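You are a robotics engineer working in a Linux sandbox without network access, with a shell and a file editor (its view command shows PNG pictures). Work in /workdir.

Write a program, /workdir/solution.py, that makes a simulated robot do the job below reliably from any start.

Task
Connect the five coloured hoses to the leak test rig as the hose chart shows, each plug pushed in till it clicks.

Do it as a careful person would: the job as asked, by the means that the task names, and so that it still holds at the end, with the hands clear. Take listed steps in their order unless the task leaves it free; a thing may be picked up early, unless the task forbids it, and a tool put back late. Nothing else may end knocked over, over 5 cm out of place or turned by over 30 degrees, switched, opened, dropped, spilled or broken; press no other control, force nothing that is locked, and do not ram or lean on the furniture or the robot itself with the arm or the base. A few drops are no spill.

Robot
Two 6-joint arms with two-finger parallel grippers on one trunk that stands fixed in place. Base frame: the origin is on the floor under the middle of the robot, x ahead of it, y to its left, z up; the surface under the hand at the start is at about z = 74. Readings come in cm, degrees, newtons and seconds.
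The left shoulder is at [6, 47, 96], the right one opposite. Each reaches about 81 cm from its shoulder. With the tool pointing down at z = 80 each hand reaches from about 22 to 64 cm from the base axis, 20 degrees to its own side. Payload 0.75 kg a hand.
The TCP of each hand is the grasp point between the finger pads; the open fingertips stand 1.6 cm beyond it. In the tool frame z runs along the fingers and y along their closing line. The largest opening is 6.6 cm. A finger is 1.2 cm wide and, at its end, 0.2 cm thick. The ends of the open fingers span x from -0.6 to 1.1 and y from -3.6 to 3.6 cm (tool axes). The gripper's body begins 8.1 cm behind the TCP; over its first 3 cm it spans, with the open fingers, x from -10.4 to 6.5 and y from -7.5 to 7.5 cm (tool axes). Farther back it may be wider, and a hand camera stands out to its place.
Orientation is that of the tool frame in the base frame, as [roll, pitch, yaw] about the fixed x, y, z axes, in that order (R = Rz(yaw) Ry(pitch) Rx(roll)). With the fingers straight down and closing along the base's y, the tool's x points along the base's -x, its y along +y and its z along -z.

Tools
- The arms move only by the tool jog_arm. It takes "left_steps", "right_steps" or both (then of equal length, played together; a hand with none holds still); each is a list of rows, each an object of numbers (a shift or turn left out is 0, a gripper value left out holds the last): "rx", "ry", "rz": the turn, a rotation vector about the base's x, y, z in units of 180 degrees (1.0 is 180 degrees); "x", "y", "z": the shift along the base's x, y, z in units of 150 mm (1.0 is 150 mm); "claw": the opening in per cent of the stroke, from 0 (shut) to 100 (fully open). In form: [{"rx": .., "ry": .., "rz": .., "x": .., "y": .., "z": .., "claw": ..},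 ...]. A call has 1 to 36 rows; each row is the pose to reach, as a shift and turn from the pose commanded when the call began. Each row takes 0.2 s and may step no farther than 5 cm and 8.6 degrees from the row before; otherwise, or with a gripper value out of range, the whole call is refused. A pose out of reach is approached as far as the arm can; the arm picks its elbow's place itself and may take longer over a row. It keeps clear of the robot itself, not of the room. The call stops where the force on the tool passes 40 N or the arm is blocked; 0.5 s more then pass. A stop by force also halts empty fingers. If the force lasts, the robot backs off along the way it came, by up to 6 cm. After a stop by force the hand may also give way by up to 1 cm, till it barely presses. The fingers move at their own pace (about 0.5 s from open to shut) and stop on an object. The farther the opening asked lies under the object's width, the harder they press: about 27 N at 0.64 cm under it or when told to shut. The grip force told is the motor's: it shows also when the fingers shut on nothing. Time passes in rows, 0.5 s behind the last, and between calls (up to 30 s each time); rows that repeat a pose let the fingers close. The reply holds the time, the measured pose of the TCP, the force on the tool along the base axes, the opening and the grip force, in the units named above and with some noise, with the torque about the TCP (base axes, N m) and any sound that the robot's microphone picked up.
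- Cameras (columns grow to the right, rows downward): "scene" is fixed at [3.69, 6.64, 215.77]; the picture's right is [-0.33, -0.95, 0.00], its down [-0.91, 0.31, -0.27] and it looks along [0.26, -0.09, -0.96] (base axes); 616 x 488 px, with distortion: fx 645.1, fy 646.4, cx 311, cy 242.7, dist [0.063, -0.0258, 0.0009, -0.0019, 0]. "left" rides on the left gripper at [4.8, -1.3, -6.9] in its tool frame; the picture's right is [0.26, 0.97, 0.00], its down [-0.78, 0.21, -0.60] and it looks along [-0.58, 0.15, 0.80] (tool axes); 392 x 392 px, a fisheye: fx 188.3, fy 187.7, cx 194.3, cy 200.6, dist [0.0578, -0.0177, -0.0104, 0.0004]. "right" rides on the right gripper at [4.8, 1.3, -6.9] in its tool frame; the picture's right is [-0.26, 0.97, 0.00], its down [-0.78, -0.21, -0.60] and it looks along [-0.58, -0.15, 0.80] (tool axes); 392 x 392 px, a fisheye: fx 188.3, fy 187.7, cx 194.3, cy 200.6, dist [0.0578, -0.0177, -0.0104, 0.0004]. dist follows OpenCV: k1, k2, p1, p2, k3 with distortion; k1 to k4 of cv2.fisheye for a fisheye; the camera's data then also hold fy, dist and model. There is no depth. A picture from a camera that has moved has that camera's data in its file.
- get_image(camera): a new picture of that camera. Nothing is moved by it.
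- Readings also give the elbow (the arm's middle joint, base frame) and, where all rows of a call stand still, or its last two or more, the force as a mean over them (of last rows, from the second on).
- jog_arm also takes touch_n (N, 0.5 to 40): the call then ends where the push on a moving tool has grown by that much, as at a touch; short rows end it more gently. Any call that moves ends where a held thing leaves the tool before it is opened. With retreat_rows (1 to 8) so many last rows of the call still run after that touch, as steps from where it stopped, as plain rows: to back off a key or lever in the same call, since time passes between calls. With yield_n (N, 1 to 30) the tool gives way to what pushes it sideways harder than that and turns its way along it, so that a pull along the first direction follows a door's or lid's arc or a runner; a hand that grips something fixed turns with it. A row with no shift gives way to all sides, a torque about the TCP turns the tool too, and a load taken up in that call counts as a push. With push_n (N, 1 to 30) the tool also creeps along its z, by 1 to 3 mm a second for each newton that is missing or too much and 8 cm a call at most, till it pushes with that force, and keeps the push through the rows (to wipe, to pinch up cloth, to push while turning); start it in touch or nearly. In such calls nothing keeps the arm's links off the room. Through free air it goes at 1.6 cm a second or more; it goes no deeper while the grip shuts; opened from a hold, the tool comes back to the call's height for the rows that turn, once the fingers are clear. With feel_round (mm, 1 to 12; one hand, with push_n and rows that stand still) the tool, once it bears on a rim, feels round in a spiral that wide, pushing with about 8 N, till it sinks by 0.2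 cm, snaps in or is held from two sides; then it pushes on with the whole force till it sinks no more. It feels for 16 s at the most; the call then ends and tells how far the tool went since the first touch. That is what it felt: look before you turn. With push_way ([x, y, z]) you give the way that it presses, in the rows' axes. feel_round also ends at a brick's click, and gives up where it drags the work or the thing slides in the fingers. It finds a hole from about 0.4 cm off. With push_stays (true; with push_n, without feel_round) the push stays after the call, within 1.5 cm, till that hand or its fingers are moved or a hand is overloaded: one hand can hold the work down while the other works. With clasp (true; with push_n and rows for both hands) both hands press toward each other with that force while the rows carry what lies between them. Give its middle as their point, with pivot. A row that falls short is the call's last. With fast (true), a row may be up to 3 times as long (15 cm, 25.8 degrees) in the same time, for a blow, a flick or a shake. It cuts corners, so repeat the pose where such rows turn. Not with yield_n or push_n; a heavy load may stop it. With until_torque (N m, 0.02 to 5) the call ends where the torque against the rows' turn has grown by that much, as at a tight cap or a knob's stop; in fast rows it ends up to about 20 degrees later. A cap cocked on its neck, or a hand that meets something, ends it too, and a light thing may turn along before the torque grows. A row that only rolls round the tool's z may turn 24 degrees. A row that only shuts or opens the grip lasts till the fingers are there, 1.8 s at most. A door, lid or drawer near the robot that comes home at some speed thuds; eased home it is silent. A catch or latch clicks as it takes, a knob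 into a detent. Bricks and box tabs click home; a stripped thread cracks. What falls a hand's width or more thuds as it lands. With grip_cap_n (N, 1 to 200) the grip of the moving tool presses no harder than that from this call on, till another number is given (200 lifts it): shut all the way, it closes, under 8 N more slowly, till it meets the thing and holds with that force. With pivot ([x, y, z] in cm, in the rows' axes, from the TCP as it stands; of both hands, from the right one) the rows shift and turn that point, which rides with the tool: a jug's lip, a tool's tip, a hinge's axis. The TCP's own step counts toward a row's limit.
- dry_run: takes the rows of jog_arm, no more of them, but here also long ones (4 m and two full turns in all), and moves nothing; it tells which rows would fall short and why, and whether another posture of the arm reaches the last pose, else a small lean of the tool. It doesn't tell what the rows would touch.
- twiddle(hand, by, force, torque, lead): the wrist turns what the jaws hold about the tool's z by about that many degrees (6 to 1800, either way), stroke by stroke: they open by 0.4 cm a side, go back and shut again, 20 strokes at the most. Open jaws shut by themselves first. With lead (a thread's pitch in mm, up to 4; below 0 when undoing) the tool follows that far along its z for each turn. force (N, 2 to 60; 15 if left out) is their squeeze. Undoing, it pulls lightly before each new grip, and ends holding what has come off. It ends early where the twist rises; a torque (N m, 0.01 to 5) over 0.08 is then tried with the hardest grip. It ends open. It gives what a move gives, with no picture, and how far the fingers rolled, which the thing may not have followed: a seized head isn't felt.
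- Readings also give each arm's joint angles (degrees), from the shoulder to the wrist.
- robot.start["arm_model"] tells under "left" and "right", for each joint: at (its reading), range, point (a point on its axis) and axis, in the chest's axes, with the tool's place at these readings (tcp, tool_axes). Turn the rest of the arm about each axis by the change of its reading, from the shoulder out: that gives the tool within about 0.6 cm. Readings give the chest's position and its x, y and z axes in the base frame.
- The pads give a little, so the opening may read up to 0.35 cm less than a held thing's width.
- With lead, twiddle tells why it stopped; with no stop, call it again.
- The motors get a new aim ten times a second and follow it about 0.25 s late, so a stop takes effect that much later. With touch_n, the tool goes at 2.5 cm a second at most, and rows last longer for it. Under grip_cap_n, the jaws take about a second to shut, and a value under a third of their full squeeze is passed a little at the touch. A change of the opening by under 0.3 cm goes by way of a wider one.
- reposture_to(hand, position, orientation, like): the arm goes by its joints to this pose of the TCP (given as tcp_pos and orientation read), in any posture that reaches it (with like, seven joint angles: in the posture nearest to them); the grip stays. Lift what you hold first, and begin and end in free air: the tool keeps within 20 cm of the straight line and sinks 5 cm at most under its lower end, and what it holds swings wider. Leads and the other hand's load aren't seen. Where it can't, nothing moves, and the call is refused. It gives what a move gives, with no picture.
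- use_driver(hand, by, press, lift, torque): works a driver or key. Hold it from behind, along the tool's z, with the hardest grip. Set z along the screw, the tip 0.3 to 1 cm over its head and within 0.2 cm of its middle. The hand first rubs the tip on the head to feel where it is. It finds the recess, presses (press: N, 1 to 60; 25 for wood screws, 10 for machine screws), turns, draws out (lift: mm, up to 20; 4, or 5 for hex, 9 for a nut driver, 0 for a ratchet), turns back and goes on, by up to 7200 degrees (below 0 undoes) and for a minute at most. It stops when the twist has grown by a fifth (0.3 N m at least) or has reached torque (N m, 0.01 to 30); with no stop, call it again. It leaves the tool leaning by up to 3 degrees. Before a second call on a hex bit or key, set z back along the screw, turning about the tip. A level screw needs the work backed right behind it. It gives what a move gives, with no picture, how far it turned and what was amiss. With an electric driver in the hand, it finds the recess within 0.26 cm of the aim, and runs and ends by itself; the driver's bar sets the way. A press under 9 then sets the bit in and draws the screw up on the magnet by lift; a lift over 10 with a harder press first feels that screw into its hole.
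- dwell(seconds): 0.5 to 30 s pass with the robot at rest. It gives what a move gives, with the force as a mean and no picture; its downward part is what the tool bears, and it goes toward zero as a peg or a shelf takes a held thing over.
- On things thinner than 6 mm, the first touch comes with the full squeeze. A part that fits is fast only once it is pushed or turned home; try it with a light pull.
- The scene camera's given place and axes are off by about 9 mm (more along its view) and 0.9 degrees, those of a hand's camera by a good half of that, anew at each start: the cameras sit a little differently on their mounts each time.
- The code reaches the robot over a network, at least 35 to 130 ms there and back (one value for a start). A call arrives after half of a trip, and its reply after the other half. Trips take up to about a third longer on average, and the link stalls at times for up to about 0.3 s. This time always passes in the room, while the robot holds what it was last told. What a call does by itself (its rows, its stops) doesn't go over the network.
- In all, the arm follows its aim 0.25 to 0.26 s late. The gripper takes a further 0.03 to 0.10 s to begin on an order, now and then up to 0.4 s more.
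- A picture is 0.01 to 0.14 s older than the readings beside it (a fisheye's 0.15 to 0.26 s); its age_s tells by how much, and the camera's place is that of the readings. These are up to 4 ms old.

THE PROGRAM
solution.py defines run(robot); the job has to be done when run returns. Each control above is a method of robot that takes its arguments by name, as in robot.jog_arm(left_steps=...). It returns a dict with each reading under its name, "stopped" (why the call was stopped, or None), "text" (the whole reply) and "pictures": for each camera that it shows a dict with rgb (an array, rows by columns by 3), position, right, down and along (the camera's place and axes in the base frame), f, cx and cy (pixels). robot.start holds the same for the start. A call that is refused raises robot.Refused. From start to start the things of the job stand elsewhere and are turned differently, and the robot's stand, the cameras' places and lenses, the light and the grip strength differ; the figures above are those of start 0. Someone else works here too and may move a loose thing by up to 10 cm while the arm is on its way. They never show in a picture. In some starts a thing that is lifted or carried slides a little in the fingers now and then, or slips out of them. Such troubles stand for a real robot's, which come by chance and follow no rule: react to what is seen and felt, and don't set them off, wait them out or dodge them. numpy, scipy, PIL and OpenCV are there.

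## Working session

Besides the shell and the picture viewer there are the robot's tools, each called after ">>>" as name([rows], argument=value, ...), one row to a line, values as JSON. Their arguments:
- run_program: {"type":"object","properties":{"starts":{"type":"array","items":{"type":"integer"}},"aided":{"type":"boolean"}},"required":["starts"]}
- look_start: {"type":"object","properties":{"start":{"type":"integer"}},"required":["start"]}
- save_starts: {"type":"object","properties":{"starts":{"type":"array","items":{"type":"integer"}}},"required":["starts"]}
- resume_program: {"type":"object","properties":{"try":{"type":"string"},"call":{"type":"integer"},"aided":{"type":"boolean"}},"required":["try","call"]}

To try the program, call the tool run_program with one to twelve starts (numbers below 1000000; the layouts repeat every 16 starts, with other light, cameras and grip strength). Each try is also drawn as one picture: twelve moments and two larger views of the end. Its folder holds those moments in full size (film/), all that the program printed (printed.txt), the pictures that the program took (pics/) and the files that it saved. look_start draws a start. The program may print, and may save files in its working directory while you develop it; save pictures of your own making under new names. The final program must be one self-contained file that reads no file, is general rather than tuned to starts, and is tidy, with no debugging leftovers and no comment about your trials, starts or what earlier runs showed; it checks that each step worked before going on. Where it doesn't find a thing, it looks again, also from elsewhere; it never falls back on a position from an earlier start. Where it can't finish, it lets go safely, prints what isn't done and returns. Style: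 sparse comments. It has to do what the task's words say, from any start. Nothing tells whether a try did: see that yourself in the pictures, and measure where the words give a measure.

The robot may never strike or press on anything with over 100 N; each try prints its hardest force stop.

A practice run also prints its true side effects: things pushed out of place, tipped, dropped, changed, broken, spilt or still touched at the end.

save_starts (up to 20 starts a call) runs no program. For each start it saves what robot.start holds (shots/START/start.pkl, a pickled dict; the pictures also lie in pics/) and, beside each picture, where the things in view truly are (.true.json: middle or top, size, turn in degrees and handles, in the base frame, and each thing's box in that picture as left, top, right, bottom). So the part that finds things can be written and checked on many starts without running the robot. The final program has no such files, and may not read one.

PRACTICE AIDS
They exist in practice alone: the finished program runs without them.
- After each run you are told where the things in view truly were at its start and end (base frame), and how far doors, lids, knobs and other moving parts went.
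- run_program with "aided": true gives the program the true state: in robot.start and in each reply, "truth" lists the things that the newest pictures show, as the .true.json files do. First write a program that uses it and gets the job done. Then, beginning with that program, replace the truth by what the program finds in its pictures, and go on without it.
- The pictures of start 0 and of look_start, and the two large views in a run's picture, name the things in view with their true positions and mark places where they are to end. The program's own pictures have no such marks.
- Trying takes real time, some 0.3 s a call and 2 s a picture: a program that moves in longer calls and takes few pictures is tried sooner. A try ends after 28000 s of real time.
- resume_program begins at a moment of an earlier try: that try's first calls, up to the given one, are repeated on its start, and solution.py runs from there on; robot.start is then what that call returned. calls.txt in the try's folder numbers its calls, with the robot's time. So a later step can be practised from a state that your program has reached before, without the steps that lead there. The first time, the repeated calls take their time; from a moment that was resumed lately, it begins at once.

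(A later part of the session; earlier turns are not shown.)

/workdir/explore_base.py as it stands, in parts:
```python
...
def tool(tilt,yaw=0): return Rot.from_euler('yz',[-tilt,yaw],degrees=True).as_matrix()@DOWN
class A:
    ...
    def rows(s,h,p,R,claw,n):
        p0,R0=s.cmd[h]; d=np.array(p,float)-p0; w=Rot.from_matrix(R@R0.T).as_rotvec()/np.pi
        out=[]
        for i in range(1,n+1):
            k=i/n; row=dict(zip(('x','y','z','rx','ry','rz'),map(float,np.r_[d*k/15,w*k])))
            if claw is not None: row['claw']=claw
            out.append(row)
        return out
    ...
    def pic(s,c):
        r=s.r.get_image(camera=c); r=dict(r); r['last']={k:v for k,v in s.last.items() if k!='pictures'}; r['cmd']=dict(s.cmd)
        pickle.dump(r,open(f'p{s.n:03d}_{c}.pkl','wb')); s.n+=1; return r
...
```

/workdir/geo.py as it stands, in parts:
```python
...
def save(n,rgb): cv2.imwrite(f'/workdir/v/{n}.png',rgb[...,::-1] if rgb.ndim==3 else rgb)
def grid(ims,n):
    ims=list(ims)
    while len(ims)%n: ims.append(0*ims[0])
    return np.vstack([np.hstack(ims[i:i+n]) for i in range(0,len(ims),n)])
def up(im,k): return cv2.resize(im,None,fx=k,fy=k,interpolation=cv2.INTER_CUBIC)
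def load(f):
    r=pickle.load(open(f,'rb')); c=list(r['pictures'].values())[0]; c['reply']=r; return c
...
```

View /workdir/v/a.png

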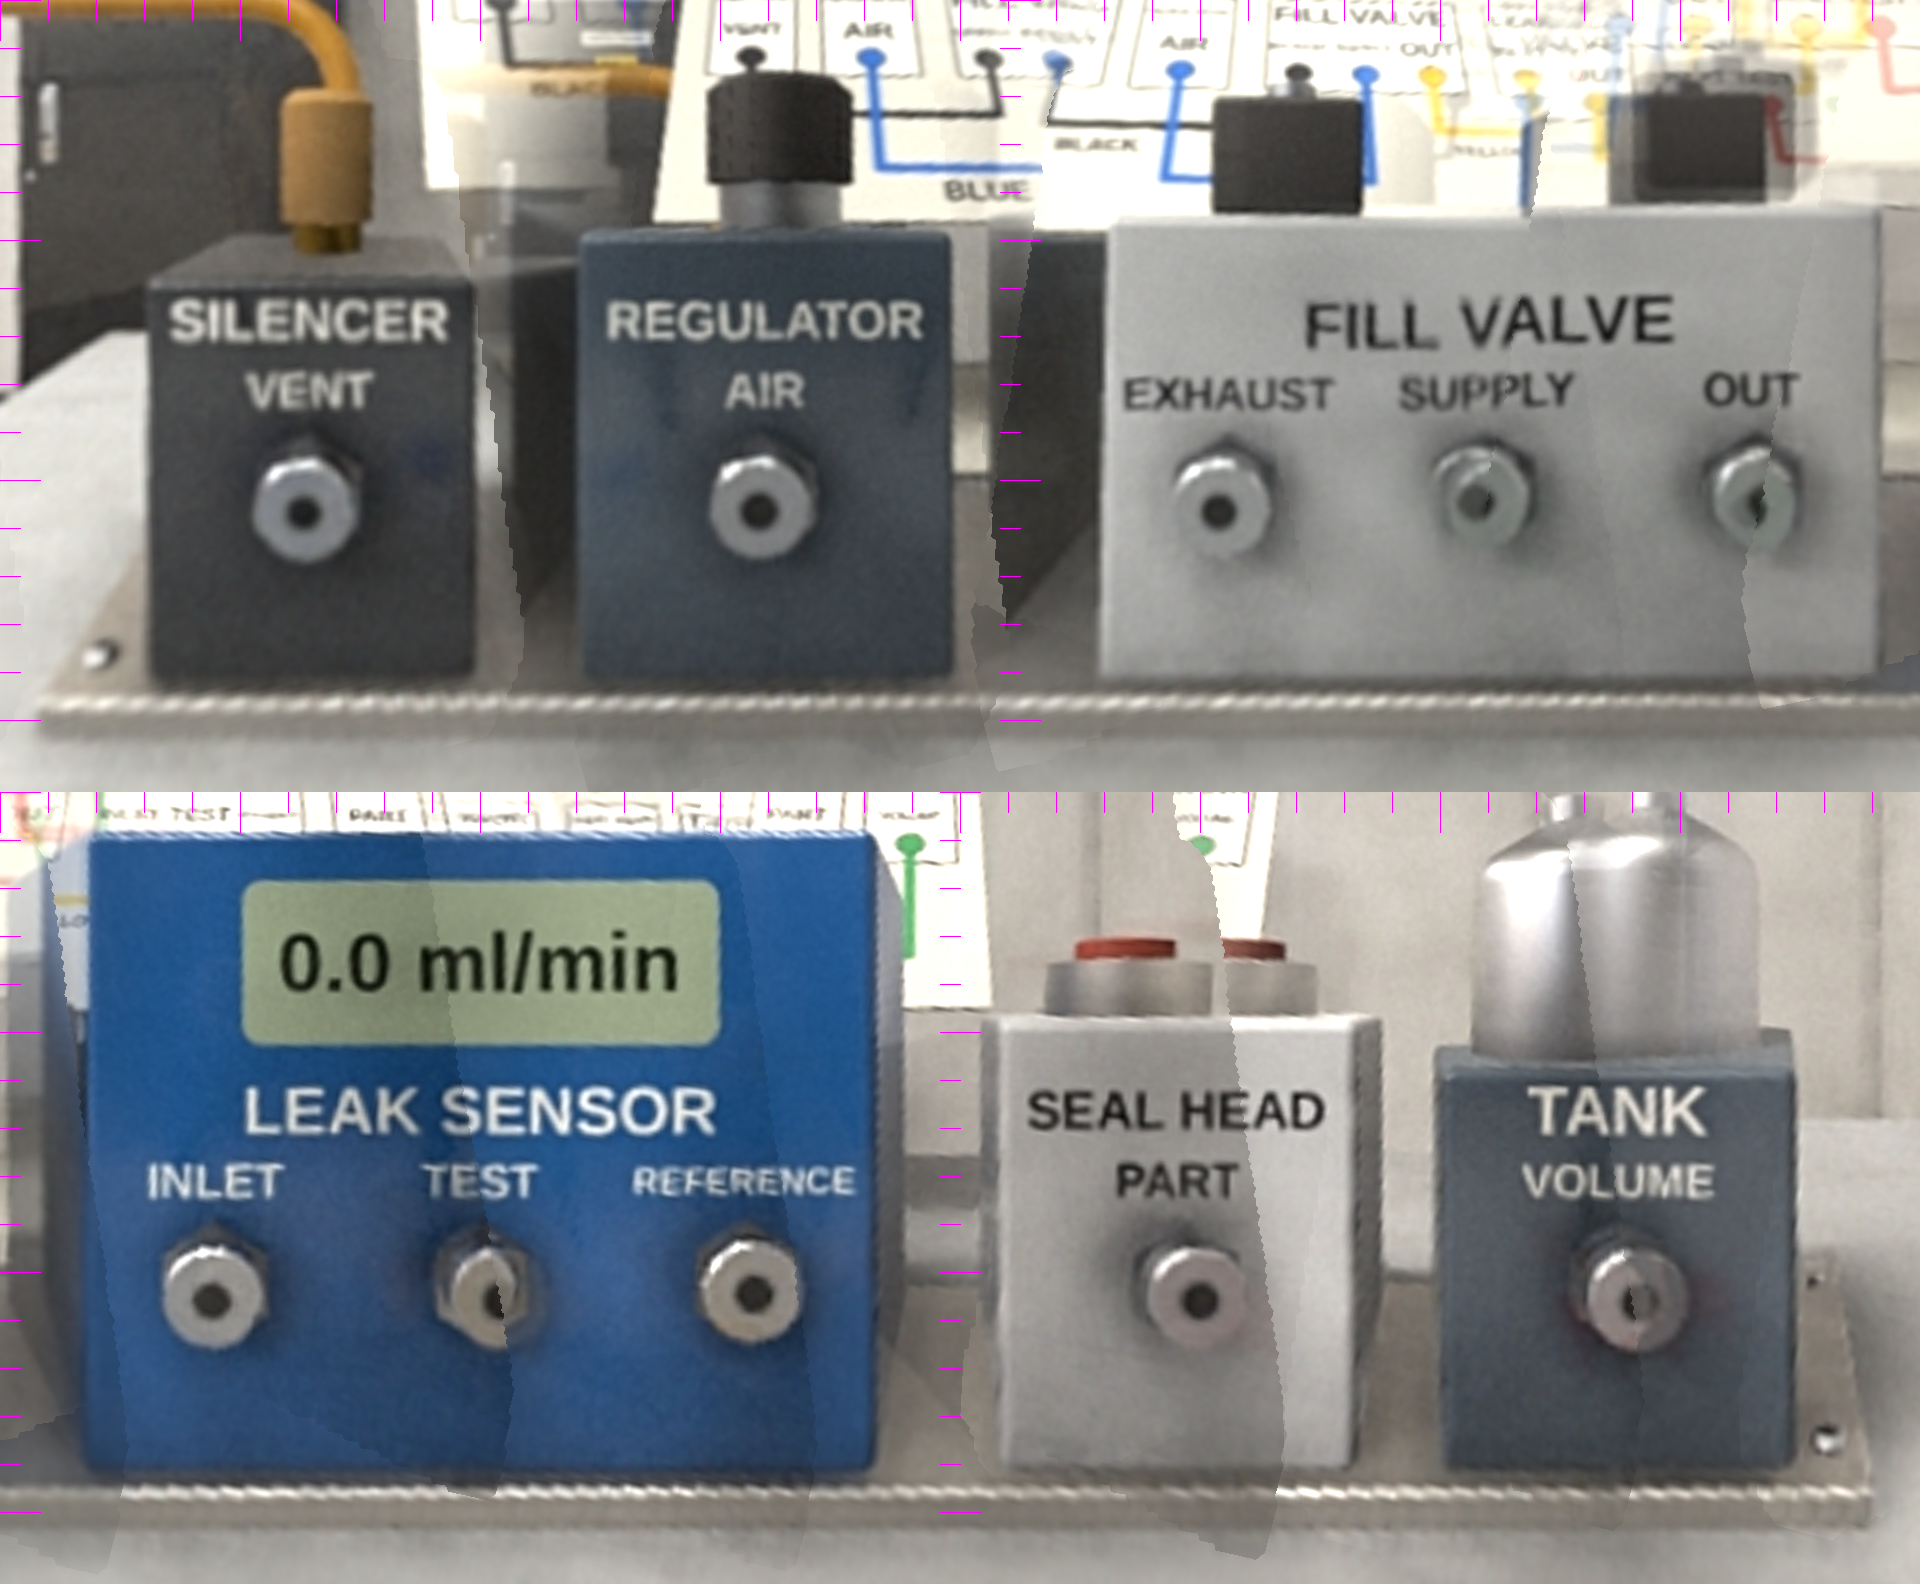

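```bash
cd /workdir
grep -n get_image runs/003_start0/calls.txt | tail -4
cat explore_base.py > solution.py; cat >> solution.py <<'E'
def run(robot):
    a=A(robot); h='left'; R=tool(30); a.cmd[h]=(np.array([51.56,18.42,79.7]),R)
    def plug(r):
        t=max((t for t in r['truth'] if t['name']=='blue hose plug'),key=lambda t:t['centre'][2]); return np.array(t['centre']),t['yaw']+90,t['tilt']
    def rel(d,n=1,**kw):
        a.last=robot.jog_arm(left_steps=[dict(zip('xyz',map(float,np.array(d)*(i+1)/n/15))) for i in range(n)],**kw); r=a.last
        print(np.round(d,2),'tcp',r['left_tcp_pos'],'F',r['left_force'],r['left_opening'],*plug(r),r['stopped'],{k:v for k,v in r.items() if k not in known})
    known=set(robot.start)|{'truth',"left joints allow a turn about the tool's z of"}
    a.last=robot.get_image(camera='left')
    S=np.array([53.3,19.02,78.95])
    for off in ([0,.35,0],[0,0,.3],[0,.2,0],[0,0,-.2]):
        print('offset',off)
        for x in (-1.2,-.8,-.4): rel(S+off+[x,0,0]-plug(a.last)[0])
        rel([.6,0,0],2); rel([.5,0,0],2); rel([-3.5,0,0],3)
    for x in (-1.2,-.8,-.4): rel(S+[x,0,0]-plug(a.last)[0])
    for i in range(8): rel([.5,0,0],2)
    print(a.last['text']); a.pic('left')
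E
```

```text
18:18 13.4 s get_image
22:22 16.0 s get_image
26:26 18.3 s get_image
27:27 18.4 s get_image
```

>>> resume_program(try="003_start0", call=21, aided=true)

```text
start 0: the program ran to its end; ended at 48 s after 37 calls; force stops 1, the hardest at 40 N; side effects: blue hose b is still touched; picture: runs/004_start0/film.png
truly, at the start (base frame, cm): black hose middle [28.4, 10.9, 74.4]; black hose plug middle [40.6, 7.2, 74.8], turned -120.0 degrees; black hose plug middle [37.8, 2.0, 74.8], turned -122.0 degrees; blue hose middle [34.2, 23.3, 74.3]; blue hose plug middle [44.6, 30.7, 74.8], turned -67.0 degrees; blue hose plug middle [46.8, 25.8, 74.8], turned -67.0 degrees; yellow hose middle [35.8, -15.9, 74.3]; yellow hose plug middle [48.7, -15.8, 74.8], turned -102.0 degrees; yellow hose plug middle [47.5, -21.1, 74.8], turned -102.0 degrees; red hose middle [38.3, -37.7, 74.3]; red hose plug middle [50.7, -34.5, 74.8], turned -88.0 degrees; red hose plug middle [50.9, -39.9, 74.8], turned -88.0 degrees; green hose middle [35.1, 3.6, 74.3]; green hose plug middle [47.9, 3.6, 74.8], turned -103.0 degrees; green hose plug middle [46.7, -1.6, 74.8], turned -104.0 degrees
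truly, at the end (base frame, cm): black hose middle [28.4, 10.9, 74.4]; black hose plug middle [40.6, 7.2, 74.8], turned -120.0 degrees; black hose plug middle [37.8, 2.0, 74.8], turned -122.0 degrees; blue hose middle [39.5, 19.3, 75.3]; blue hose plug middle [44.9, 31.2, 74.8], turned -50.0 degrees; blue hose plug middle [54.5, 19.0, 78.7], turned -94.0 degrees; yellow hose middle [35.8, -15.9, 74.3]; yellow hose plug middle [48.7, -15.8, 74.8], turned -102.0 degrees; yellow hose plug middle [47.5, -21.1, 74.8], turned -102.0 degrees; red hose middle [38.3, -37.7, 74.3]; red hose plug middle [50.7, -34.5, 74.8], turned -88.0 degrees; red hose plug middle [50.9, -39.9, 74.8], turned -88.0 degrees; green hose middle [35.1, 3.6, 74.3]; green hose plug middle [47.9, 3.6, 74.8], turned -103.0 degrees; green hose plug middle [46.7, -1.6, 74.8], turned -104.0 degrees; hose chart middle [79.1, -0.4, 87.5], turned -88.0 degrees
8 78.7] -1.0 91 None {}
[0.5 0.  0. ] tcp [52.91, 19.06, 79.39] F [-17.0, 8.6, 4.6] 1.69 [53.3 18.7 78.5] -1.0 90 None {}
[-3.5  0.   0. ] tcp [50.4, 19.68, 78.82] F [7.7, -6.4, -5.4] 1.69 [50.8 19.3 77.9] 0.0 91 None {}
[ 1.3  -0.28  1.05] tcp [51.07, 19.04, 79.88] F [-2.5, 0.4, -3.2] 1.69 [51.5 18.7 79. ] -1.0 90 None {}
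[ 1.    0.32 -0.05] tcp [52.38, 19.3, 80.71] F [-8.3, 6.1, 1.9] 1.69 [52.8 19.  79.8] -1.0 91 None {}
[ 0.1   0.02 -0.85] tcp [52.41, 19.27, 79.95] F [-5.7, 3.2, 4.0] 1.69 [52.8 18.9 79. ] -1.0 91 None {}
[0.5 0.  0. ] tcp [52.94, 19.31, 79.88] F [-9.0, 4.8, 2.2] 1.69 [53.4 19.  78.9] -1.0 91 None {}
[0.5 0.  0. ] tcp [53.31, 19.33, 79.85] F [-12.9, 8.6, 5.1] 1.69 [53.7 19.  78.9] -1.0 91 None {}
[0.5 0.  0. ] tcp [53.67, 19.33, 79.87] F [-14.8, 8.2, 5.2] 1.69 [54.1 19.  79. ] -1.0 91 None {}
[0.5 0.  0. ] tcp [53.89, 19.31, 79.75] F [-20.0, 11.3, 9.7] 1.69 [54.3 19.  78.9] -1.0 93 None {}
[0.5 0.  0. ] tcp [53.97, 19.29, 79.61] F [-27.2, 14.0, 11.8] 1.69 [54.3 19.  78.7] -1.0 97 None {}
[0.5 0.  0. ] tcp [54.18, 19.27, 79.32] F [-30.0, 14.7, 11.3] 1.5 [54.4 19.  78.8] -3.0 96 None {}
[0.5 0.  0. ] tcp [54.32, 19.26, 79.26] F [1.6, -0.9, 4.7] 1.48 [54.5 19.  78.7] -4.0 98 stopped in row 2 (left hand): the force on the tool passed its limit at 40 N (the readings are from after the stop); the commanded pose is now the measured one {'stops so far': '1, the hardest at 40 N', 'stopped in row 2 (left hand)': 'the force on the tool passed its limit at 40 N (the readings are from after the stop); the commanded pose is now the measured one'}
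[0.5 0.  0. ] tcp [54.3, 19.26, 79.29] F [-14.0, 7.7, 3.2] 1.48 [54.5 19.  78.7] -4.0 97 None {'stops so far': '1, the hardest at 40 N'}
clock: 48.0
left_tcp_pos: [54.3, 19.26, 79.29]
left_orientation: [178.8, 27.0, 179.4]
left_force: [-14.0, 7.7, 3.2]
left_ft_torque: [-0.1, 0.08, -0.01]
left_opening: 1.48
left_grip_force: 27.3
left_joint angles: [35.6, 40.7, 0.0, 85.7, -28.8, 35.1, 56.3]
left_elbow: [25.6, 33.02, 114.91]
right_tcp_pos: [31.27, -16.42, 105.61]
right_orientation: [-179.1, -0.7, -179.7]
right_force: [-0.5, -0.7, -0.5]
right_ft_torque: [0.0, -0.03, -0.01]
right_opening: 6.59
right_grip_force: 0.1
right_joint angles: [50.5, 8.0, 0.0, 80.6, 0.0, 92.6, 50.1]
right_elbow: [12.4, -39.19, 124.91]
left joints allow a turn about the tool's z of: [230.0, -120.0]
chest position: [-0.01, 0.01, 96.0]
chest axes: [[1.0, 0.0, 0.0001], [0.0, 1.0, 0.0], [-0.0001, 0.0, 1.0]]
stops so far: 1, the hardest at 40 N
```

```bash
cd /workdir; head -28 runs/004_start0/printed.txt | cut -c1-130; ls runs/004_start0/film; python3 -c "
from geo import *
import glob
c=load('runs/004_start0/p000_left.pkl'); a=up(c['rgb'][::-1,::-1][120:270,120:270],4)
f=sorted(glob.glob('runs/004_start0/film/*'))[-1]; b=cv2.imread(f)[...,::-1]; b=up(b,600/b.shape[0])
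save('a',np.hstack([a,b]))
"
```

```text
offset [0, 0.35, 0]
[0.7  0.97 0.35] tcp [51.54, 19.8, 79.5] F [-3.8, 2.7, -0.1] 1.71 [52.  19.4 78.6] 0.0 90 None {}
[ 0.5  -0.03  0.35] tcp [52.05, 19.62, 79.93] F [-5.9, 4.1, 1.0] 1.71 [52.5 19.3 79. ] 0.0 90 None {}
[ 0.4   0.07 -0.05] tcp [52.48, 19.62, 80.22] F [-8.7, 5.8, 2.4] 1.71 [52.9 19.3 79.3] 0.0 90 None {}
[0.6 0.  0. ] tcp [52.89, 19.49, 80.12] F [-11.4, 6.7, 3.4] 1.71 [53.3 19.2 79.2] 0.0 90 None {}
[0.5 0.  0. ] tcp [53.16, 19.37, 79.97] F [-9.9, 5.9, 1.2] 1.69 [53.6 19.  79. ] -1.0 89 None {}
[-3.5  0.   0. ] tcp [50.37, 20.08, 79.38] F [8.3, -6.5, -4.4] 1.69 [50.8 19.7 78.5] 0.0 89 None {}
offset [0, 0, 0.3]
[ 1.3  -0.68  0.75] tcp [51.32, 19.27, 80.67] F [-4.9, 4.0, -1.2] 1.69 [51.7 18.9 79.8] 0.0 90 None {}
[ 0.8   0.12 -0.55] tcp [52.03, 18.98, 80.51] F [-8.9, 5.7, 1.8] 1.69 [52.5 18.6 79.6] -1.0 90 None {}
[ 0.4   0.42 -0.35] tcp [52.49, 19.54, 80.12] F [-8.7, 5.2, 3.1] 1.69 [52.9 19.2 79.2] 0.0 90 None {}
[0.6 0.  0. ] tcp [53.02, 19.32, 80.03] F [-9.5, 5.4, 2.0] 1.69 [53.4 19.  79.1] -1.0 90 None {}
[0.5 0.  0. ] tcp [53.31, 19.35, 79.94] F [-13.4, 6.9, 4.2] 1.69 [53.7 19.  79. ] -1.0 89 None {}
[-3.5  0.   0. ] tcp [50.61, 19.91, 79.35] F [9.0, -5.2, -5.3] 1.69 [51.  19.6 78.4] 0.0 89 None {}
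offset [0, 0.2, 0]
[ 1.1  -0.38  0.55] tcp [51.32, 19.27, 80.32] F [-6.1, 3.6, 0.1] 1.69 [51.7 18.9 79.4] -1.0 89 None {}
[ 0.8   0.32 -0.45] tcp [52.07, 19.47, 80.29] F [-8.9, 4.8, 2.9] 1.69 [52.5 19.1 79.4] -1.0 90 None {}
[ 0.4   0.12 -0.45] tcp [52.42, 19.6, 79.85] F [-8.1, 5.1, 2.4] 1.69 [52.9 19.2 78.9] -1.0 90 None {}
[0.6 0.  0. ] tcp [53.0, 19.4, 79.85] F [-9.4, 5.1, 3.0] 1.69 [53.4 19.1 78.9] -1.0 90 None {}
[0.5 0.  0. ] tcp [53.35, 19.35, 79.88] F [-12.9, 7.4, 6.1] 1.69 [53.8 19.  79. ] -1.0 91 None {}
[-3.5  0.   0. ] tcp [50.48, 19.89, 78.95] F [9.2, -5.8, -5.0] 1.69 [50.9 19.5 78. ] 0.0 91 None {}
offset [0, 0, -0.2]
[ 1.2  -0.48  0.75] tcp [51.18, 19.25, 80.0] F [-4.7, 3.4, -1.4] 1.69 [51.6 18.9 79.1] -1.0 91 None {}
[ 0.9   0.12 -0.35] tcp [52.13, 19.26, 80.15] F [-7.8, 4.8, 1.7] 1.69 [52.6 18.9 79.2] -1.0 91 None {}
[ 0.3   0.12 -0.45] tcp [52.33, 19.28, 79.71] F [-7.1, 4.9, 2.1] 1.69 [52.8 18.9 78.8] -1.0 91 None {}
[0.6 0.  0. ] tcp [52.89, 19.14, 79.6] F [-10.7, 6.8, 3.8] 1.69 [53.3 18.8 78.7] -1.0 91 None {}
[0.5 0.  0. ] tcp [52.91, 19.06, 79.39] F [-17.0, 8.6, 4.6] 1.69 [53.3 18.7 78.5] -1.0 90 None {}
[-3.5  0.   0. ] tcp [50.4, 19.68, 78.82] F [7.7, -6.4, -5.4] 1.69 [50.8 19.3 77.9] 0.0 91 None {}
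00_0s.png
01_6s.png
02_12s.png
03_12s.png
04_18s.png
05_23s.png
06_28s.png
07_34s.png
08_39s.png
09_39s.png
10_45s.png
11_48s.png
```

View /workdir/v/a.png

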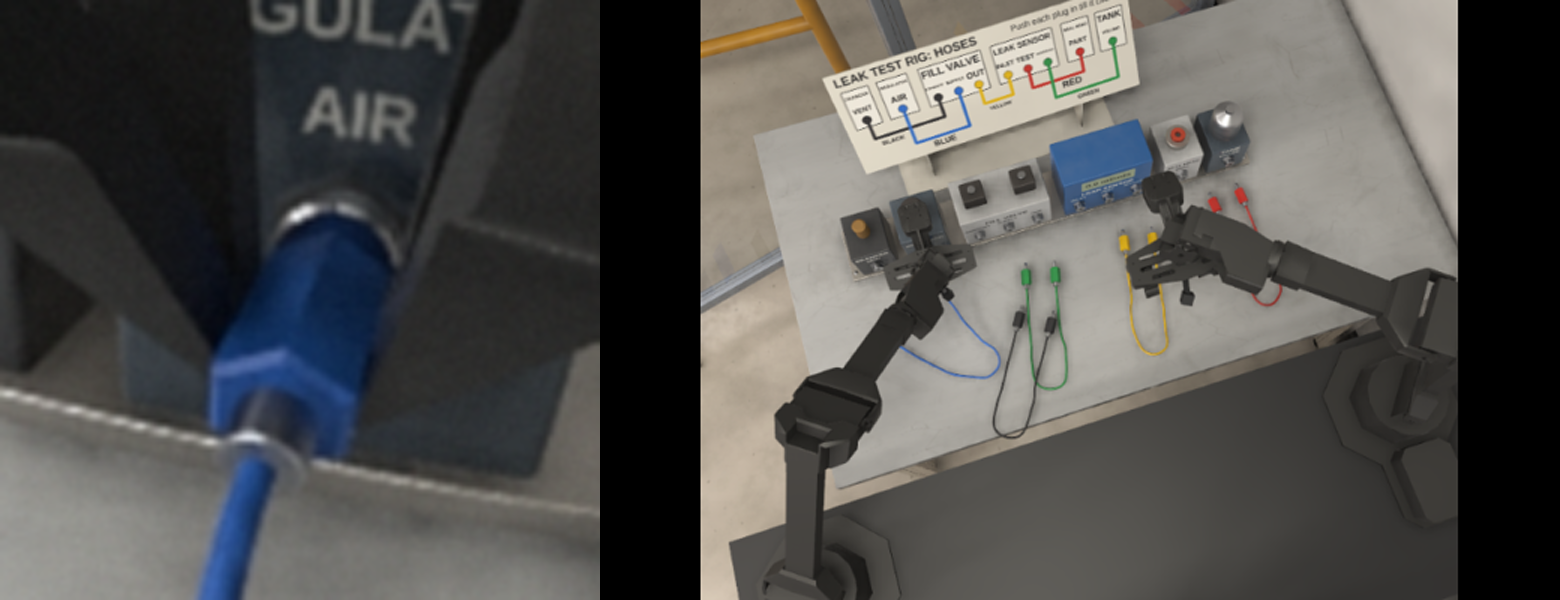

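```bash
cd /workdir
cat > rec.py <<'E'


class _Rec:
    def __init__(s,r):
        s._r=r; s.Refused=r.Refused; s.start=r.start; s._f=open('log.pkl','wb'); s._w('start',{},r.start)
    def _w(s,*a):
        import pickle; pickle.dump(a,s._f); s._f.flush()
    def __getattr__(s,n):
        f=getattr(s._r,n)
        def g(**kw):
            r=f(**kw); s._w(n,kw,dict(r)); s.last=r; return r
        return g
_run=run
def run(robot):
    import time; t=time.time()
    try: _run(_Rec(robot))
    finally: print('real',round(time.time()-t),'cpu',round(time.process_time()))
E
cat >> geo.py <<'E'
def log(d):
    import glob
    f=open(glob.glob(f'/workdir/runs/{d:03d}_*/log.pkl')[0],'rb'); o=[]
    try:
        while True: o.append(pickle.load(f))
    except EOFError: return o
E
cat explore_base.py > solution.py; cat >> solution.py <<'E'
def run(robot):
    a=A(robot); rng=np.random.default_rng(1)
    def both(p,t,yaw=0,claw=None):
        T={'left':(np.array(p,float),tool(t,yaw)),'right':(np.array(p)*[1.,-1,1],tool(t,-yaw))}
        n=int(max(max(1,np.ceil(np.linalg.norm(T[h][0]-a.cmd[h][0])/3.5),np.ceil(np.degrees(Rot.from_matrix(T[h][1]@a.cmd[h][1].T).magnitude())/8)) for h in T))
        a.last=robot.jog_arm(**{h+'_steps':a.rows(h,*T[h],claw,n) for h in T}); a.cmd=T
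    def pics(): robot.get_image(camera='left'); robot.get_image(camera='right')
    both([32,18,104],55); pics()
    both([42,18,98],10); pics()
    both([42,18,83],15); pics()
    both([42,18,83],15,claw=50); pics()
    both([42,18,83],15,claw=26); pics()
    for base in ([44,12,81],[45,36,81]):
        for i in range(7): both(base+rng.uniform(-2,2,3),30+rng.uniform(-4,4),rng.uniform(-4,4))
        pics()
E
cat rec.py >> solution.py
```

```text
(no output)
```

>>> run_program(starts=[17,21,25,31])

```text
start 17: the program ran to its end; ended at 23 s after 33 calls; force stops 0; side effects: none; picture: runs/005_start17/film.png
truly, at the start (base frame, cm): black hose middle [34.4, -0.3, 74.4]; black hose plug middle [44.2, 8.1, 74.8], turned -60.0 degrees; black hose plug middle [46.6, 3.4, 74.8], turned -65.0 degrees; blue hose middle [35.4, 26.6, 74.3]; blue hose plug middle [47.7, 22.8, 74.8], turned -119.0 degrees; blue hose plug middle [45.0, 18.1, 74.8], turned -119.0 degrees; yellow hose middle [33.5, -24.7, 74.3]; yellow hose plug middle [45.8, -21.1, 74.8], turned -86.0 degrees; yellow hose plug middle [46.2, -26.5, 74.8], turned -86.0 degrees; red hose middle [29.8, -37.8, 74.3]; red hose plug middle [42.6, -38.2, 74.8], turned -104.0 degrees; red hose plug middle [41.3, -43.4, 74.8], turned -104.0 degrees; green hose middle [39.4, 0.8, 74.4]; green hose plug middle [51.5, -3.5, 74.8], turned -122.0 degrees; green hose plug middle [48.6, -8.1, 74.8], turned -119.0 degrees
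truly, at the end (base frame, cm): black hose middle [34.4, -0.3, 74.4]; black hose plug middle [44.2, 8.1, 74.8], turned -60.0 degrees; black hose plug middle [46.6, 3.4, 74.8], turned -65.0 degrees; blue hose middle [35.4, 26.6, 74.3]; blue hose plug middle [47.7, 22.8, 74.8], turned -119.0 degrees; blue hose plug middle [45.0, 18.1, 74.8], turned -119.0 degrees; yellow hose middle [33.5, -24.7, 74.3]; yellow hose plug middle [45.8, -21.1, 74.8], turned -86.0 degrees; yellow hose plug middle [46.2, -26.5, 74.8], turned -86.0 degrees; red hose middle [29.8, -37.8, 74.3]; red hose plug middle [42.6, -38.2, 74.8], turned -104.0 degrees; red hose plug middle [41.3, -43.4, 74.8], turned -104.0 degrees; green hose middle [39.4, 0.8, 74.4]; green hose plug middle [51.5, -3.5, 74.8], turned -122.0 degrees; green hose plug middle [48.6, -8.1, 74.8], turned -119.0 degrees; hose chart middle [79.3, -7.1, 87.5], turned -93.0 degrees
real 38 cpu 0

start 21: the program ran to its end; ended at 22 s after 33 calls; force stops 0; side effects: none; picture: runs/005_start21/film.png
truly, at the start (base frame, cm): black hose middle [37.3, 22.6, 74.3]; black hose plug middle [49.8, 20.0, 74.8], turned -114.0 degrees; black hose plug middle [47.6, 15.1, 74.8], turned -114.0 degrees; blue hose middle [27.6, 25.7, 74.4]; blue hose plug middle [39.8, 28.8, 74.8], turned -91.0 degrees; blue hose plug middle [40.5, 22.9, 74.8], turned -88.0 degrees; yellow hose middle [28.4, -15.1, 74.3]; yellow hose plug middle [40.0, -9.8, 74.8], turned -78.0 degrees; yellow hose plug middle [41.2, -15.1, 74.8], turned -78.0 degrees; red hose middle [34.4, -30.7, 74.3]; red hose plug middle [46.7, -27.1, 74.8], turned -86.0 degrees; red hose plug middle [47.1, -32.5, 74.8], turned -86.0 degrees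; green hose middle [34.6, 7.8, 74.3]; green hose plug middle [47.4, 8.2, 74.8], turned -100.0 degrees; green hose plug middle [46.4, 2.9, 74.8], turned -100.0 degrees
truly, at the end (base frame, cm): black hose middle [37.3, 22.6, 74.3]; black hose plug middle [49.8, 20.0, 74.8], turned -114.0 degrees; black hose plug middle [47.6, 15.1, 74.8], turned -114.0 degrees; blue hose middle [27.6, 25.7, 74.4]; blue hose plug middle [39.8, 28.8, 74.8], turned -91.0 degrees; blue hose plug middle [40.5, 22.9, 74.8], turned -88.0 degrees; yellow hose middle [28.4, -15.1, 74.3]; yellow hose plug middle [40.0, -9.8, 74.8], turned -78.0 degrees; yellow hose plug middle [41.2, -15.1, 74.8], turned -78.0 degrees; red hose middle [34.4, -30.7, 74.3]; red hose plug middle [46.7, -27.1, 74.8], turned -86.0 degrees; red hose plug middle [47.1, -32.5, 74.8], turned -86.0 degrees; green hose middle [34.6, 7.8, 74.3]; green hose plug middle [47.4, 8.2, 74.8], turned -100.0 degrees; green hose plug middle [46.4, 2.9, 74.8], turned -100.0 degrees; hose chart middle [78.7, -6.1, 87.5], turned -89.0 degrees
real 37 cpu 0

start 25: the program ran to its end; ended at 23 s after 33 calls; force stops 0; side effects: none; picture: runs/005_start25/film.png
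truly, at the start (base frame, cm): black hose middle [29.4, 16.9, 74.4]; black hose plug middle [41.1, 22.0, 74.8], turned -80.0 degrees; black hose plug middle [42.1, 16.7, 74.8], turned -79.0 degrees; blue hose middle [31.0, 35.3, 74.3]; blue hose plug middle [43.7, 36.6, 74.8], turned -97.0 degrees; blue hose plug middle [43.1, 31.2, 74.8], turned -97.0 degrees; yellow hose middle [30.8, -2.7, 74.3]; yellow hose plug middle [43.3, -5.8, 74.8], turned -116.0 degrees; yellow hose plug middle [40.9, -10.7, 74.8], turned -116.0 degrees; red hose middle [30.4, -15.0, 74.3]; red hose plug middle [43.1, -16.2, 74.8], turned -107.0 degrees; red hose plug middle [41.5, -21.3, 74.8], turned -107.0 degrees; green hose middle [28.8, 9.3, 74.3]; green hose plug middle [40.9, 5.8, 74.8], turned -114.0 degrees; green hose plug middle [38.8, 1.0, 74.8], turned -119.0 degrees
truly, at the end (base frame, cm): black hose middle [29.4, 16.9, 74.4]; black hose plug middle [41.1, 22.0, 74.8], turned -80.0 degrees; black hose plug middle [42.1, 16.7, 74.8], turned -79.0 degrees; blue hose middle [31.0, 35.3, 74.3]; blue hose plug middle [43.7, 36.6, 74.8], turned -97.0 degrees; blue hose plug middle [43.1, 31.2, 74.8], turned -97.0 degrees; yellow hose middle [30.8, -2.7, 74.3]; yellow hose plug middle [43.3, -5.8, 74.8], turned -116.0 degrees; yellow hose plug middle [40.9, -10.7, 74.8], turned -116.0 degrees; red hose middle [30.4, -15.0, 74.3]; red hose plug middle [43.1, -16.2, 74.8], turned -107.0 degrees; red hose plug middle [41.5, -21.3, 74.8], turned -107.0 degrees; green hose middle [28.8, 9.3, 74.3]; green hose plug middle [40.9, 5.8, 74.8], turned -114.0 degrees; green hose plug middle [38.8, 1.0, 74.8], turned -119.0 degrees; hose chart middle [74.1, 7.1, 87.5], turned -88.0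 degrees
real 39 cpu 0

start 31: the program ran to its end; ended at 22 s after 33 calls; force stops 0; side effects: none; picture: runs/005_start31/film.png
truly, at the start (base frame, cm): black hose middle [34.3, 15.0, 74.3]; black hose plug middle [47.0, 16.2, 74.8], turned -97.0 degrees; black hose plug middle [46.3, 10.8, 74.8], turned -97.0 degrees; blue hose middle [36.0, 28.9, 74.3]; blue hose plug middle [48.7, 27.2, 74.8], turned -110.0 degrees; blue hose plug middle [46.9, 22.1, 74.8], turned -110.0 degrees; yellow hose middle [32.6, -16.0, 74.3]; yellow hose plug middle [44.7, -20.0, 74.8], turned -121.0 degrees; yellow hose plug middle [42.0, -24.7, 74.8], turned -121.0 degrees; red hose middle [38.8, -32.4, 74.3]; red hose plug middle [50.7, -27.7, 74.8], turned -80.0 degrees; red hose plug middle [51.6, -33.0, 74.8], turned -80.0 degrees; green hose middle [38.4, -0.4, 74.3]; green hose plug middle [50.6, 3.4, 74.8], turned -85.0 degrees; green hose plug middle [51.1, -2.0, 74.8], turned -85.0 degrees
truly, at the end (base frame, cm): black hose middle [34.3, 15.0, 74.3]; black hose plug middle [47.0, 16.2, 74.8], turned -97.0 degrees; black hose plug middle [46.3, 10.8, 74.8], turned -97.0 degrees; blue hose middle [36.0, 28.9, 74.3]; blue hose plug middle [48.7, 27.2, 74.8], turned -110.0 degrees; blue hose plug middle [46.9, 22.1, 74.8], turned -110.0 degrees; yellow hose middle [32.6, -16.0, 74.3]; yellow hose plug middle [44.7, -20.0, 74.8], turned -121.0 degrees; yellow hose plug middle [42.0, -24.7, 74.8], turned -121.0 degrees; red hose middle [38.8, -32.4, 74.3]; red hose plug middle [50.7, -27.7, 74.8], turned -80.0 degrees; red hose plug middle [51.6, -33.0, 74.8], turned -80.0 degrees; green hose middle [38.4, -0.4, 74.3]; green hose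 plug middle [50.6, 3.4, 74.8], turned -85.0 degrees; green hose plug middle [51.1, -2.0, 74.8], turned -85.0 degrees
real 38 cpu 0
```

```bash
cd /workdir; python3 - <<'E'
import re
s=open('geo.py').read()
s=s.replace("def log(d):","def log(d,st='*'):").replace("{d:03d}_*/log","{d:03d}_start{st}/log")
open('geo.py','w').write(s)
E
cat > kin.py <<'E'
from geo import *
from scipy.spatial.transform import Rotation as Rot
np.set_printoptions(precision=2,suppress=True,linewidth=170)
J6=[0,1,3,4,5,6]
class Kin:
    def __init__(s,st,h):
        m=st['arm_model'][h]; s.at=np.radians(m['at'])[J6]; s.pt=np.array(m['point'])[J6]+st['chest position']; s.ax=np.array(m['axis'])[J6]
        s.tcp=np.array(m['tcp'])+st['chest position']; s.R=Rot.from_matrix(np.array(m['tool_axes']).T).as_matrix()
    def fk(s,q):
        R=np.eye(3);t=np.zeros(3);A=[];P=[]
        for a,p,d in zip(s.ax,s.pt,q-s.at):
            A.append(R@a);P.append(R@p+t); Q=Rot.from_rotvec(a*d).as_matrix(); t=t+R@(p-Q@p); R=R@Q
        p=R@s.tcp+t; A=np.array(A)
        return p,R@s.R,np.r_[np.cross(A,p-np.array(P)).T,A.T]
    def ik(s,p,R,q):
        for i in range(30):
            a,B,J=s.fk(q); q=q+np.clip(np.linalg.solve(J,np.r_[p-a,Rot.from_matrix(R@B.T).as_rotvec()]),-.3,.3)
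        return q
pose=lambda r,h:(np.array(r[h+'_tcp_pos']),Rot.from_euler('xyz',r[h+'_orientation'],degrees=True).as_matrix())
if __name__=='__main__':
  for st in (17,21,25,31):
    L=log(5,st)
    for h in('left','right'):
        k=Kin(L[0][2],h); cp,cR=pose(L[0][2],h); E=[];T=[];D=[];q0=k.at;fe=[];Q=[]
        for n,kw,r in L[1:]:
            if n!='jog_arm': continue
            w=kw[h+'_steps'][-1]; cp=cp+15*np.array([w['x'],w['y'],w['z']]); cR=Rot.from_rotvec(np.pi*np.array([w['rx'],w['ry'],w['rz']])).as_matrix()@cR
            qr=np.radians(r[h+'_joint angles'])[J6]; q=k.ik(*pose(r,h),qr); qc=k.ik(cp,cR,q); fe.append(k.fk(qr)[0]-pose(r,h)[0])
            E.append(qc-q); D.append(q-q0); q0=q; Q.append(q); T.append(-k.fk(q)[2].T@np.r_[np.array(r[h+'_force'])/100,r[h+'_ft_torque']])
        E,T,D=map(np.array,(E,T,D)); o=[]
        for j in range(6):
            m=abs(D[:,j])>.008; c=np.linalg.lstsq(np.c_[np.sign(D[m,j]),np.ones(m.sum())],E[m,j],rcond=None)[0]; kk=np.polyfit(E[:,j],T[:,j],1)
            o.append([kk[0],kk[1],*np.degrees(c),np.degrees(np.std(E[m,j]-c[0]*np.sign(D[m,j])))])
        o=np.array(o).T; print(st,h,'K',o[0].round(),'t0',o[1],'\n   dead',o[2],'sag',o[3],'sd',o[4],'fk',np.abs(fe).max(0))
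        if st==17 and h=='left': print(np.c_[np.degrees(D).round(1),np.degrees(E),T])
E
python3 kin.py; python3 -c "
from geo import *
ims=[]
for st in (17,21,25,31):
    P=[list(r['pictures'].values())[0]['rgb'][::-1,::-1] for n,kw,r in log(5,st) if n=='get_image']
    ims+=[P[i] for i in (0,1,2,3,7)]
save('a',grid(ims,5))"
```

```text
17 left K [18. 78. 96. -5.  2.  1.] t0 [ 0.11 -1.55  1.72 -0.01 -0.26  0.  ] 
   dead [ 0.14  0.69  0.7   0.01  0.13 -0.04] sag [ 0.35  0.82 -1.27 -0.6   0.86  1.11] sd [0.28 0.3  0.6  1.25 0.43 1.5 ] fk [0.05 0.06 0.09]
[[ 17.3  -34.    59.4  -59.8  -33.    42.8    0.21   0.03   0.63  -0.76   0.23   1.84  -1.04  -0.47   1.89   0.54   1.37   0.07]
 [-29.4   21.6  -31.9   52.9    9.   -53.2   -0.24   0.91  -0.93  -0.06   0.21  -0.12   0.51  -1.61  -3.86  -0.01  -2.08  -0.09]
 [  0.7    8.9   16.9   -7.4  -29.     8.9    0.59   1.65  -0.83  -0.8   -0.12   1.01   0.14   1.59   1.17   0.17   0.16   0.06]
 [  0.1    0.2    0.    -0.4   -0.3    0.1    0.54   1.5   -0.85  -0.37   0.21   0.9    0.35   1.59   1.64   0.2    0.41  -0.  ]
 [  0.1    0.    -0.    -0.3    0.     0.4    0.46   1.47  -0.85  -0.11   0.18   0.54   0.27   1.26   0.8    0.17   0.07   0.05]
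 [  7.4    7.8    1.2  -37.6  -11.4   38.3    0.43   1.49  -1.46   0.4    0.68   0.27   0.73   1.39   0.26   0.19  -0.53   0.04]
 [ -0.    -0.1   -0.7    9.     0.3  -10.9   -0.08   0.03  -2.15   0.96   1.09  -0.41  -0.23  -3.18  -2.18  -0.44  -0.18  -0.03]
 [  0.     1.6   -4.3   -1.6    2.     3.2    0.44   1.53  -2.34   0.18   1.14   0.18   1.31   0.33  -2.17  -0.13  -1.38   0.07]
 [  1.3    0.7   -3.9    9.3    4.    -7.9    0.16   1.48  -2.48   1.43   1.05  -1.08   0.84  -0.18  -2.77  -0.3   -1.65  -0.07]
 [  0.8    0.8   -0.1  -10.1    1.8   13.7    0.38   1.5   -2.1    0.28   0.89   0.06   0.89   0.42  -1.61  -0.16  -1.09   0.03]
 [ -2.2    0.2   -0.7   10.3   -0.   -10.3   -0.08   1.32  -2.2    0.91   0.88  -0.59   0.91  -0.3   -3.04  -0.33  -1.85  -0.05]
 [  3.    -0.     0.5   -7.1   -0.8    5.8    0.21   0.02  -1.45   0.37   1.14  -0.21  -0.99  -0.97   2.35   0.25   1.68   0.04]
 [-31.7  -16.6   30.9   -2.9  -27.6  -24.1    0.37  -0.2   -0.44  -1.58   1.08   1.86  -0.34  -1.41   1.54   0.02   0.67  -0.05]
 [ -3.4   -2.8    3.1    1.6    1.3    0.3    0.47   0.07  -0.6   -0.94   1.49   2.06   0.07  -0.83   1.81   0.26   0.76   0.14]
 [  1.9   -1.    -0.1    6.8    3.2   -4.6    0.95   0.05  -1.14  -2.4    0.9    3.2    0.76  -2.05  -1.52   0.08  -0.52   0.1 ]
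 [ -2.5    2.4    2.8  -57.1   -8.6   50.3    0.55   1.4   -0.16  -2.31   1.37   3.2   -0.3    0.67   0.61   0.08  -0.03   0.05]
 [  1.6   -6.9    4.9   17.     2.6  -13.6    0.81   0.66  -0.24  -2.93   1.16   3.62   0.15  -1.14   1.57   0.07   0.33  -0.03]
 [  6.3    2.9   -3.9   10.6    5.2   -3.3    0.64   2.11  -1.78  -1.63   1.02   2.7    0.54   0.08  -2.24  -0.07  -0.7    0.12]
 [ -0.4    0.    -0.    -5.3    0.1    5.4    0.08   1.83  -0.84  -1.26   0.82   2.21  -0.32   1.12   1.21   0.14   0.15   0.03]]
17 right K [ 62. 107. 156.  -4. -32.   0.] t0 [ 0.02 -0.5   2.82  0.1   0.06  0.  ] 
   dead [0.19 0.32 0.53 0.1  0.26 0.37] sag [ 0.08  0.24 -1.21  1.37  0.61 -1.2 ] sd [0.19 0.28 0.31 1.24 0.28 1.21] fk [0.04 0.03 0.09]
21 left K [ 38.  85. 121.  -2. -26.   0.] t0 [-0.14 -1.41  2.53 -0.    0.23 -0.  ] 
   dead [ 0.17  0.42  0.62 -0.62  0.17 -0.67] sag [ 0.4   0.88 -1.35 -0.92  0.87  1.31] sd [0.21 0.28 0.45 1.93 0.44 2.01] fk [0.05 0.07 0.05]
21 right K [ 24.  77. 100.  -3.  -9.   0.] t0 [ 0.01 -1.09  1.27 -0.04 -0.15  0.01] 
   dead [0.28 0.41 0.72 0.06 0.22 0.12] sag [ 0.18  0.57 -1.12 -0.6   0.65  0.95] sd [0.21 0.3  0.35 1.41 0.39 1.47] fk [0.06 0.06 0.05]
25 left K [ 16.  77. 163.  -6. -25.   0.] t0 [ 0.1  -0.92  3.34  0.01  0.1  -0.  ] 
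   dead [ 0.23  0.31  0.49  0.07  0.12 -0.13] sag [ 0.22  0.67 -1.34  0.04  0.76  0.32] sd [0.26 0.27 0.34 0.81 0.3  0.84] fk [0.04 0.05 0.04]
25 right K [ 32.  63. 133.  -3. -40.   0.] t0 [ 0.02 -1.27  2.53 -0.03  0.24  0.  ] 
   dead [0.21 0.45 0.63 0.25 0.22 0.27] sag [ 0.17  0.98 -1.31 -0.52  0.62  0.88] sd [0.22 0.3  0.42 1.28 0.33 1.16] fk [0.05 0.04 0.07]
31 left K [ 24.  77. 120.  -3. -63.   1.] t0 [-0.02 -1.38  2.59 -0.01  0.81 -0.01] 
   dead [ 0.16  0.47  0.71 -0.18  0.16 -0.29] sag [ 0.27  1.   -1.28 -1.02  0.77  1.36] sd [0.26 0.34 0.5  1.7  0.36 1.9 ] fk [0.06 0.05 0.05]
31 right K [ 11.  91. 134.  -1. -39.  -0.] t0 [ 0.09 -1.11  2.66  0.01  0.23 -0.  ] 
   dead [ 0.13  0.48  0.54 -0.34  0.18 -0.29] sag [ 0.11  0.6  -1.35  0.44  0.69 -0.31] sd [0.19 0.34 0.36 1.32 0.29 1.44] fk [0.04 0.04 0.06]
```

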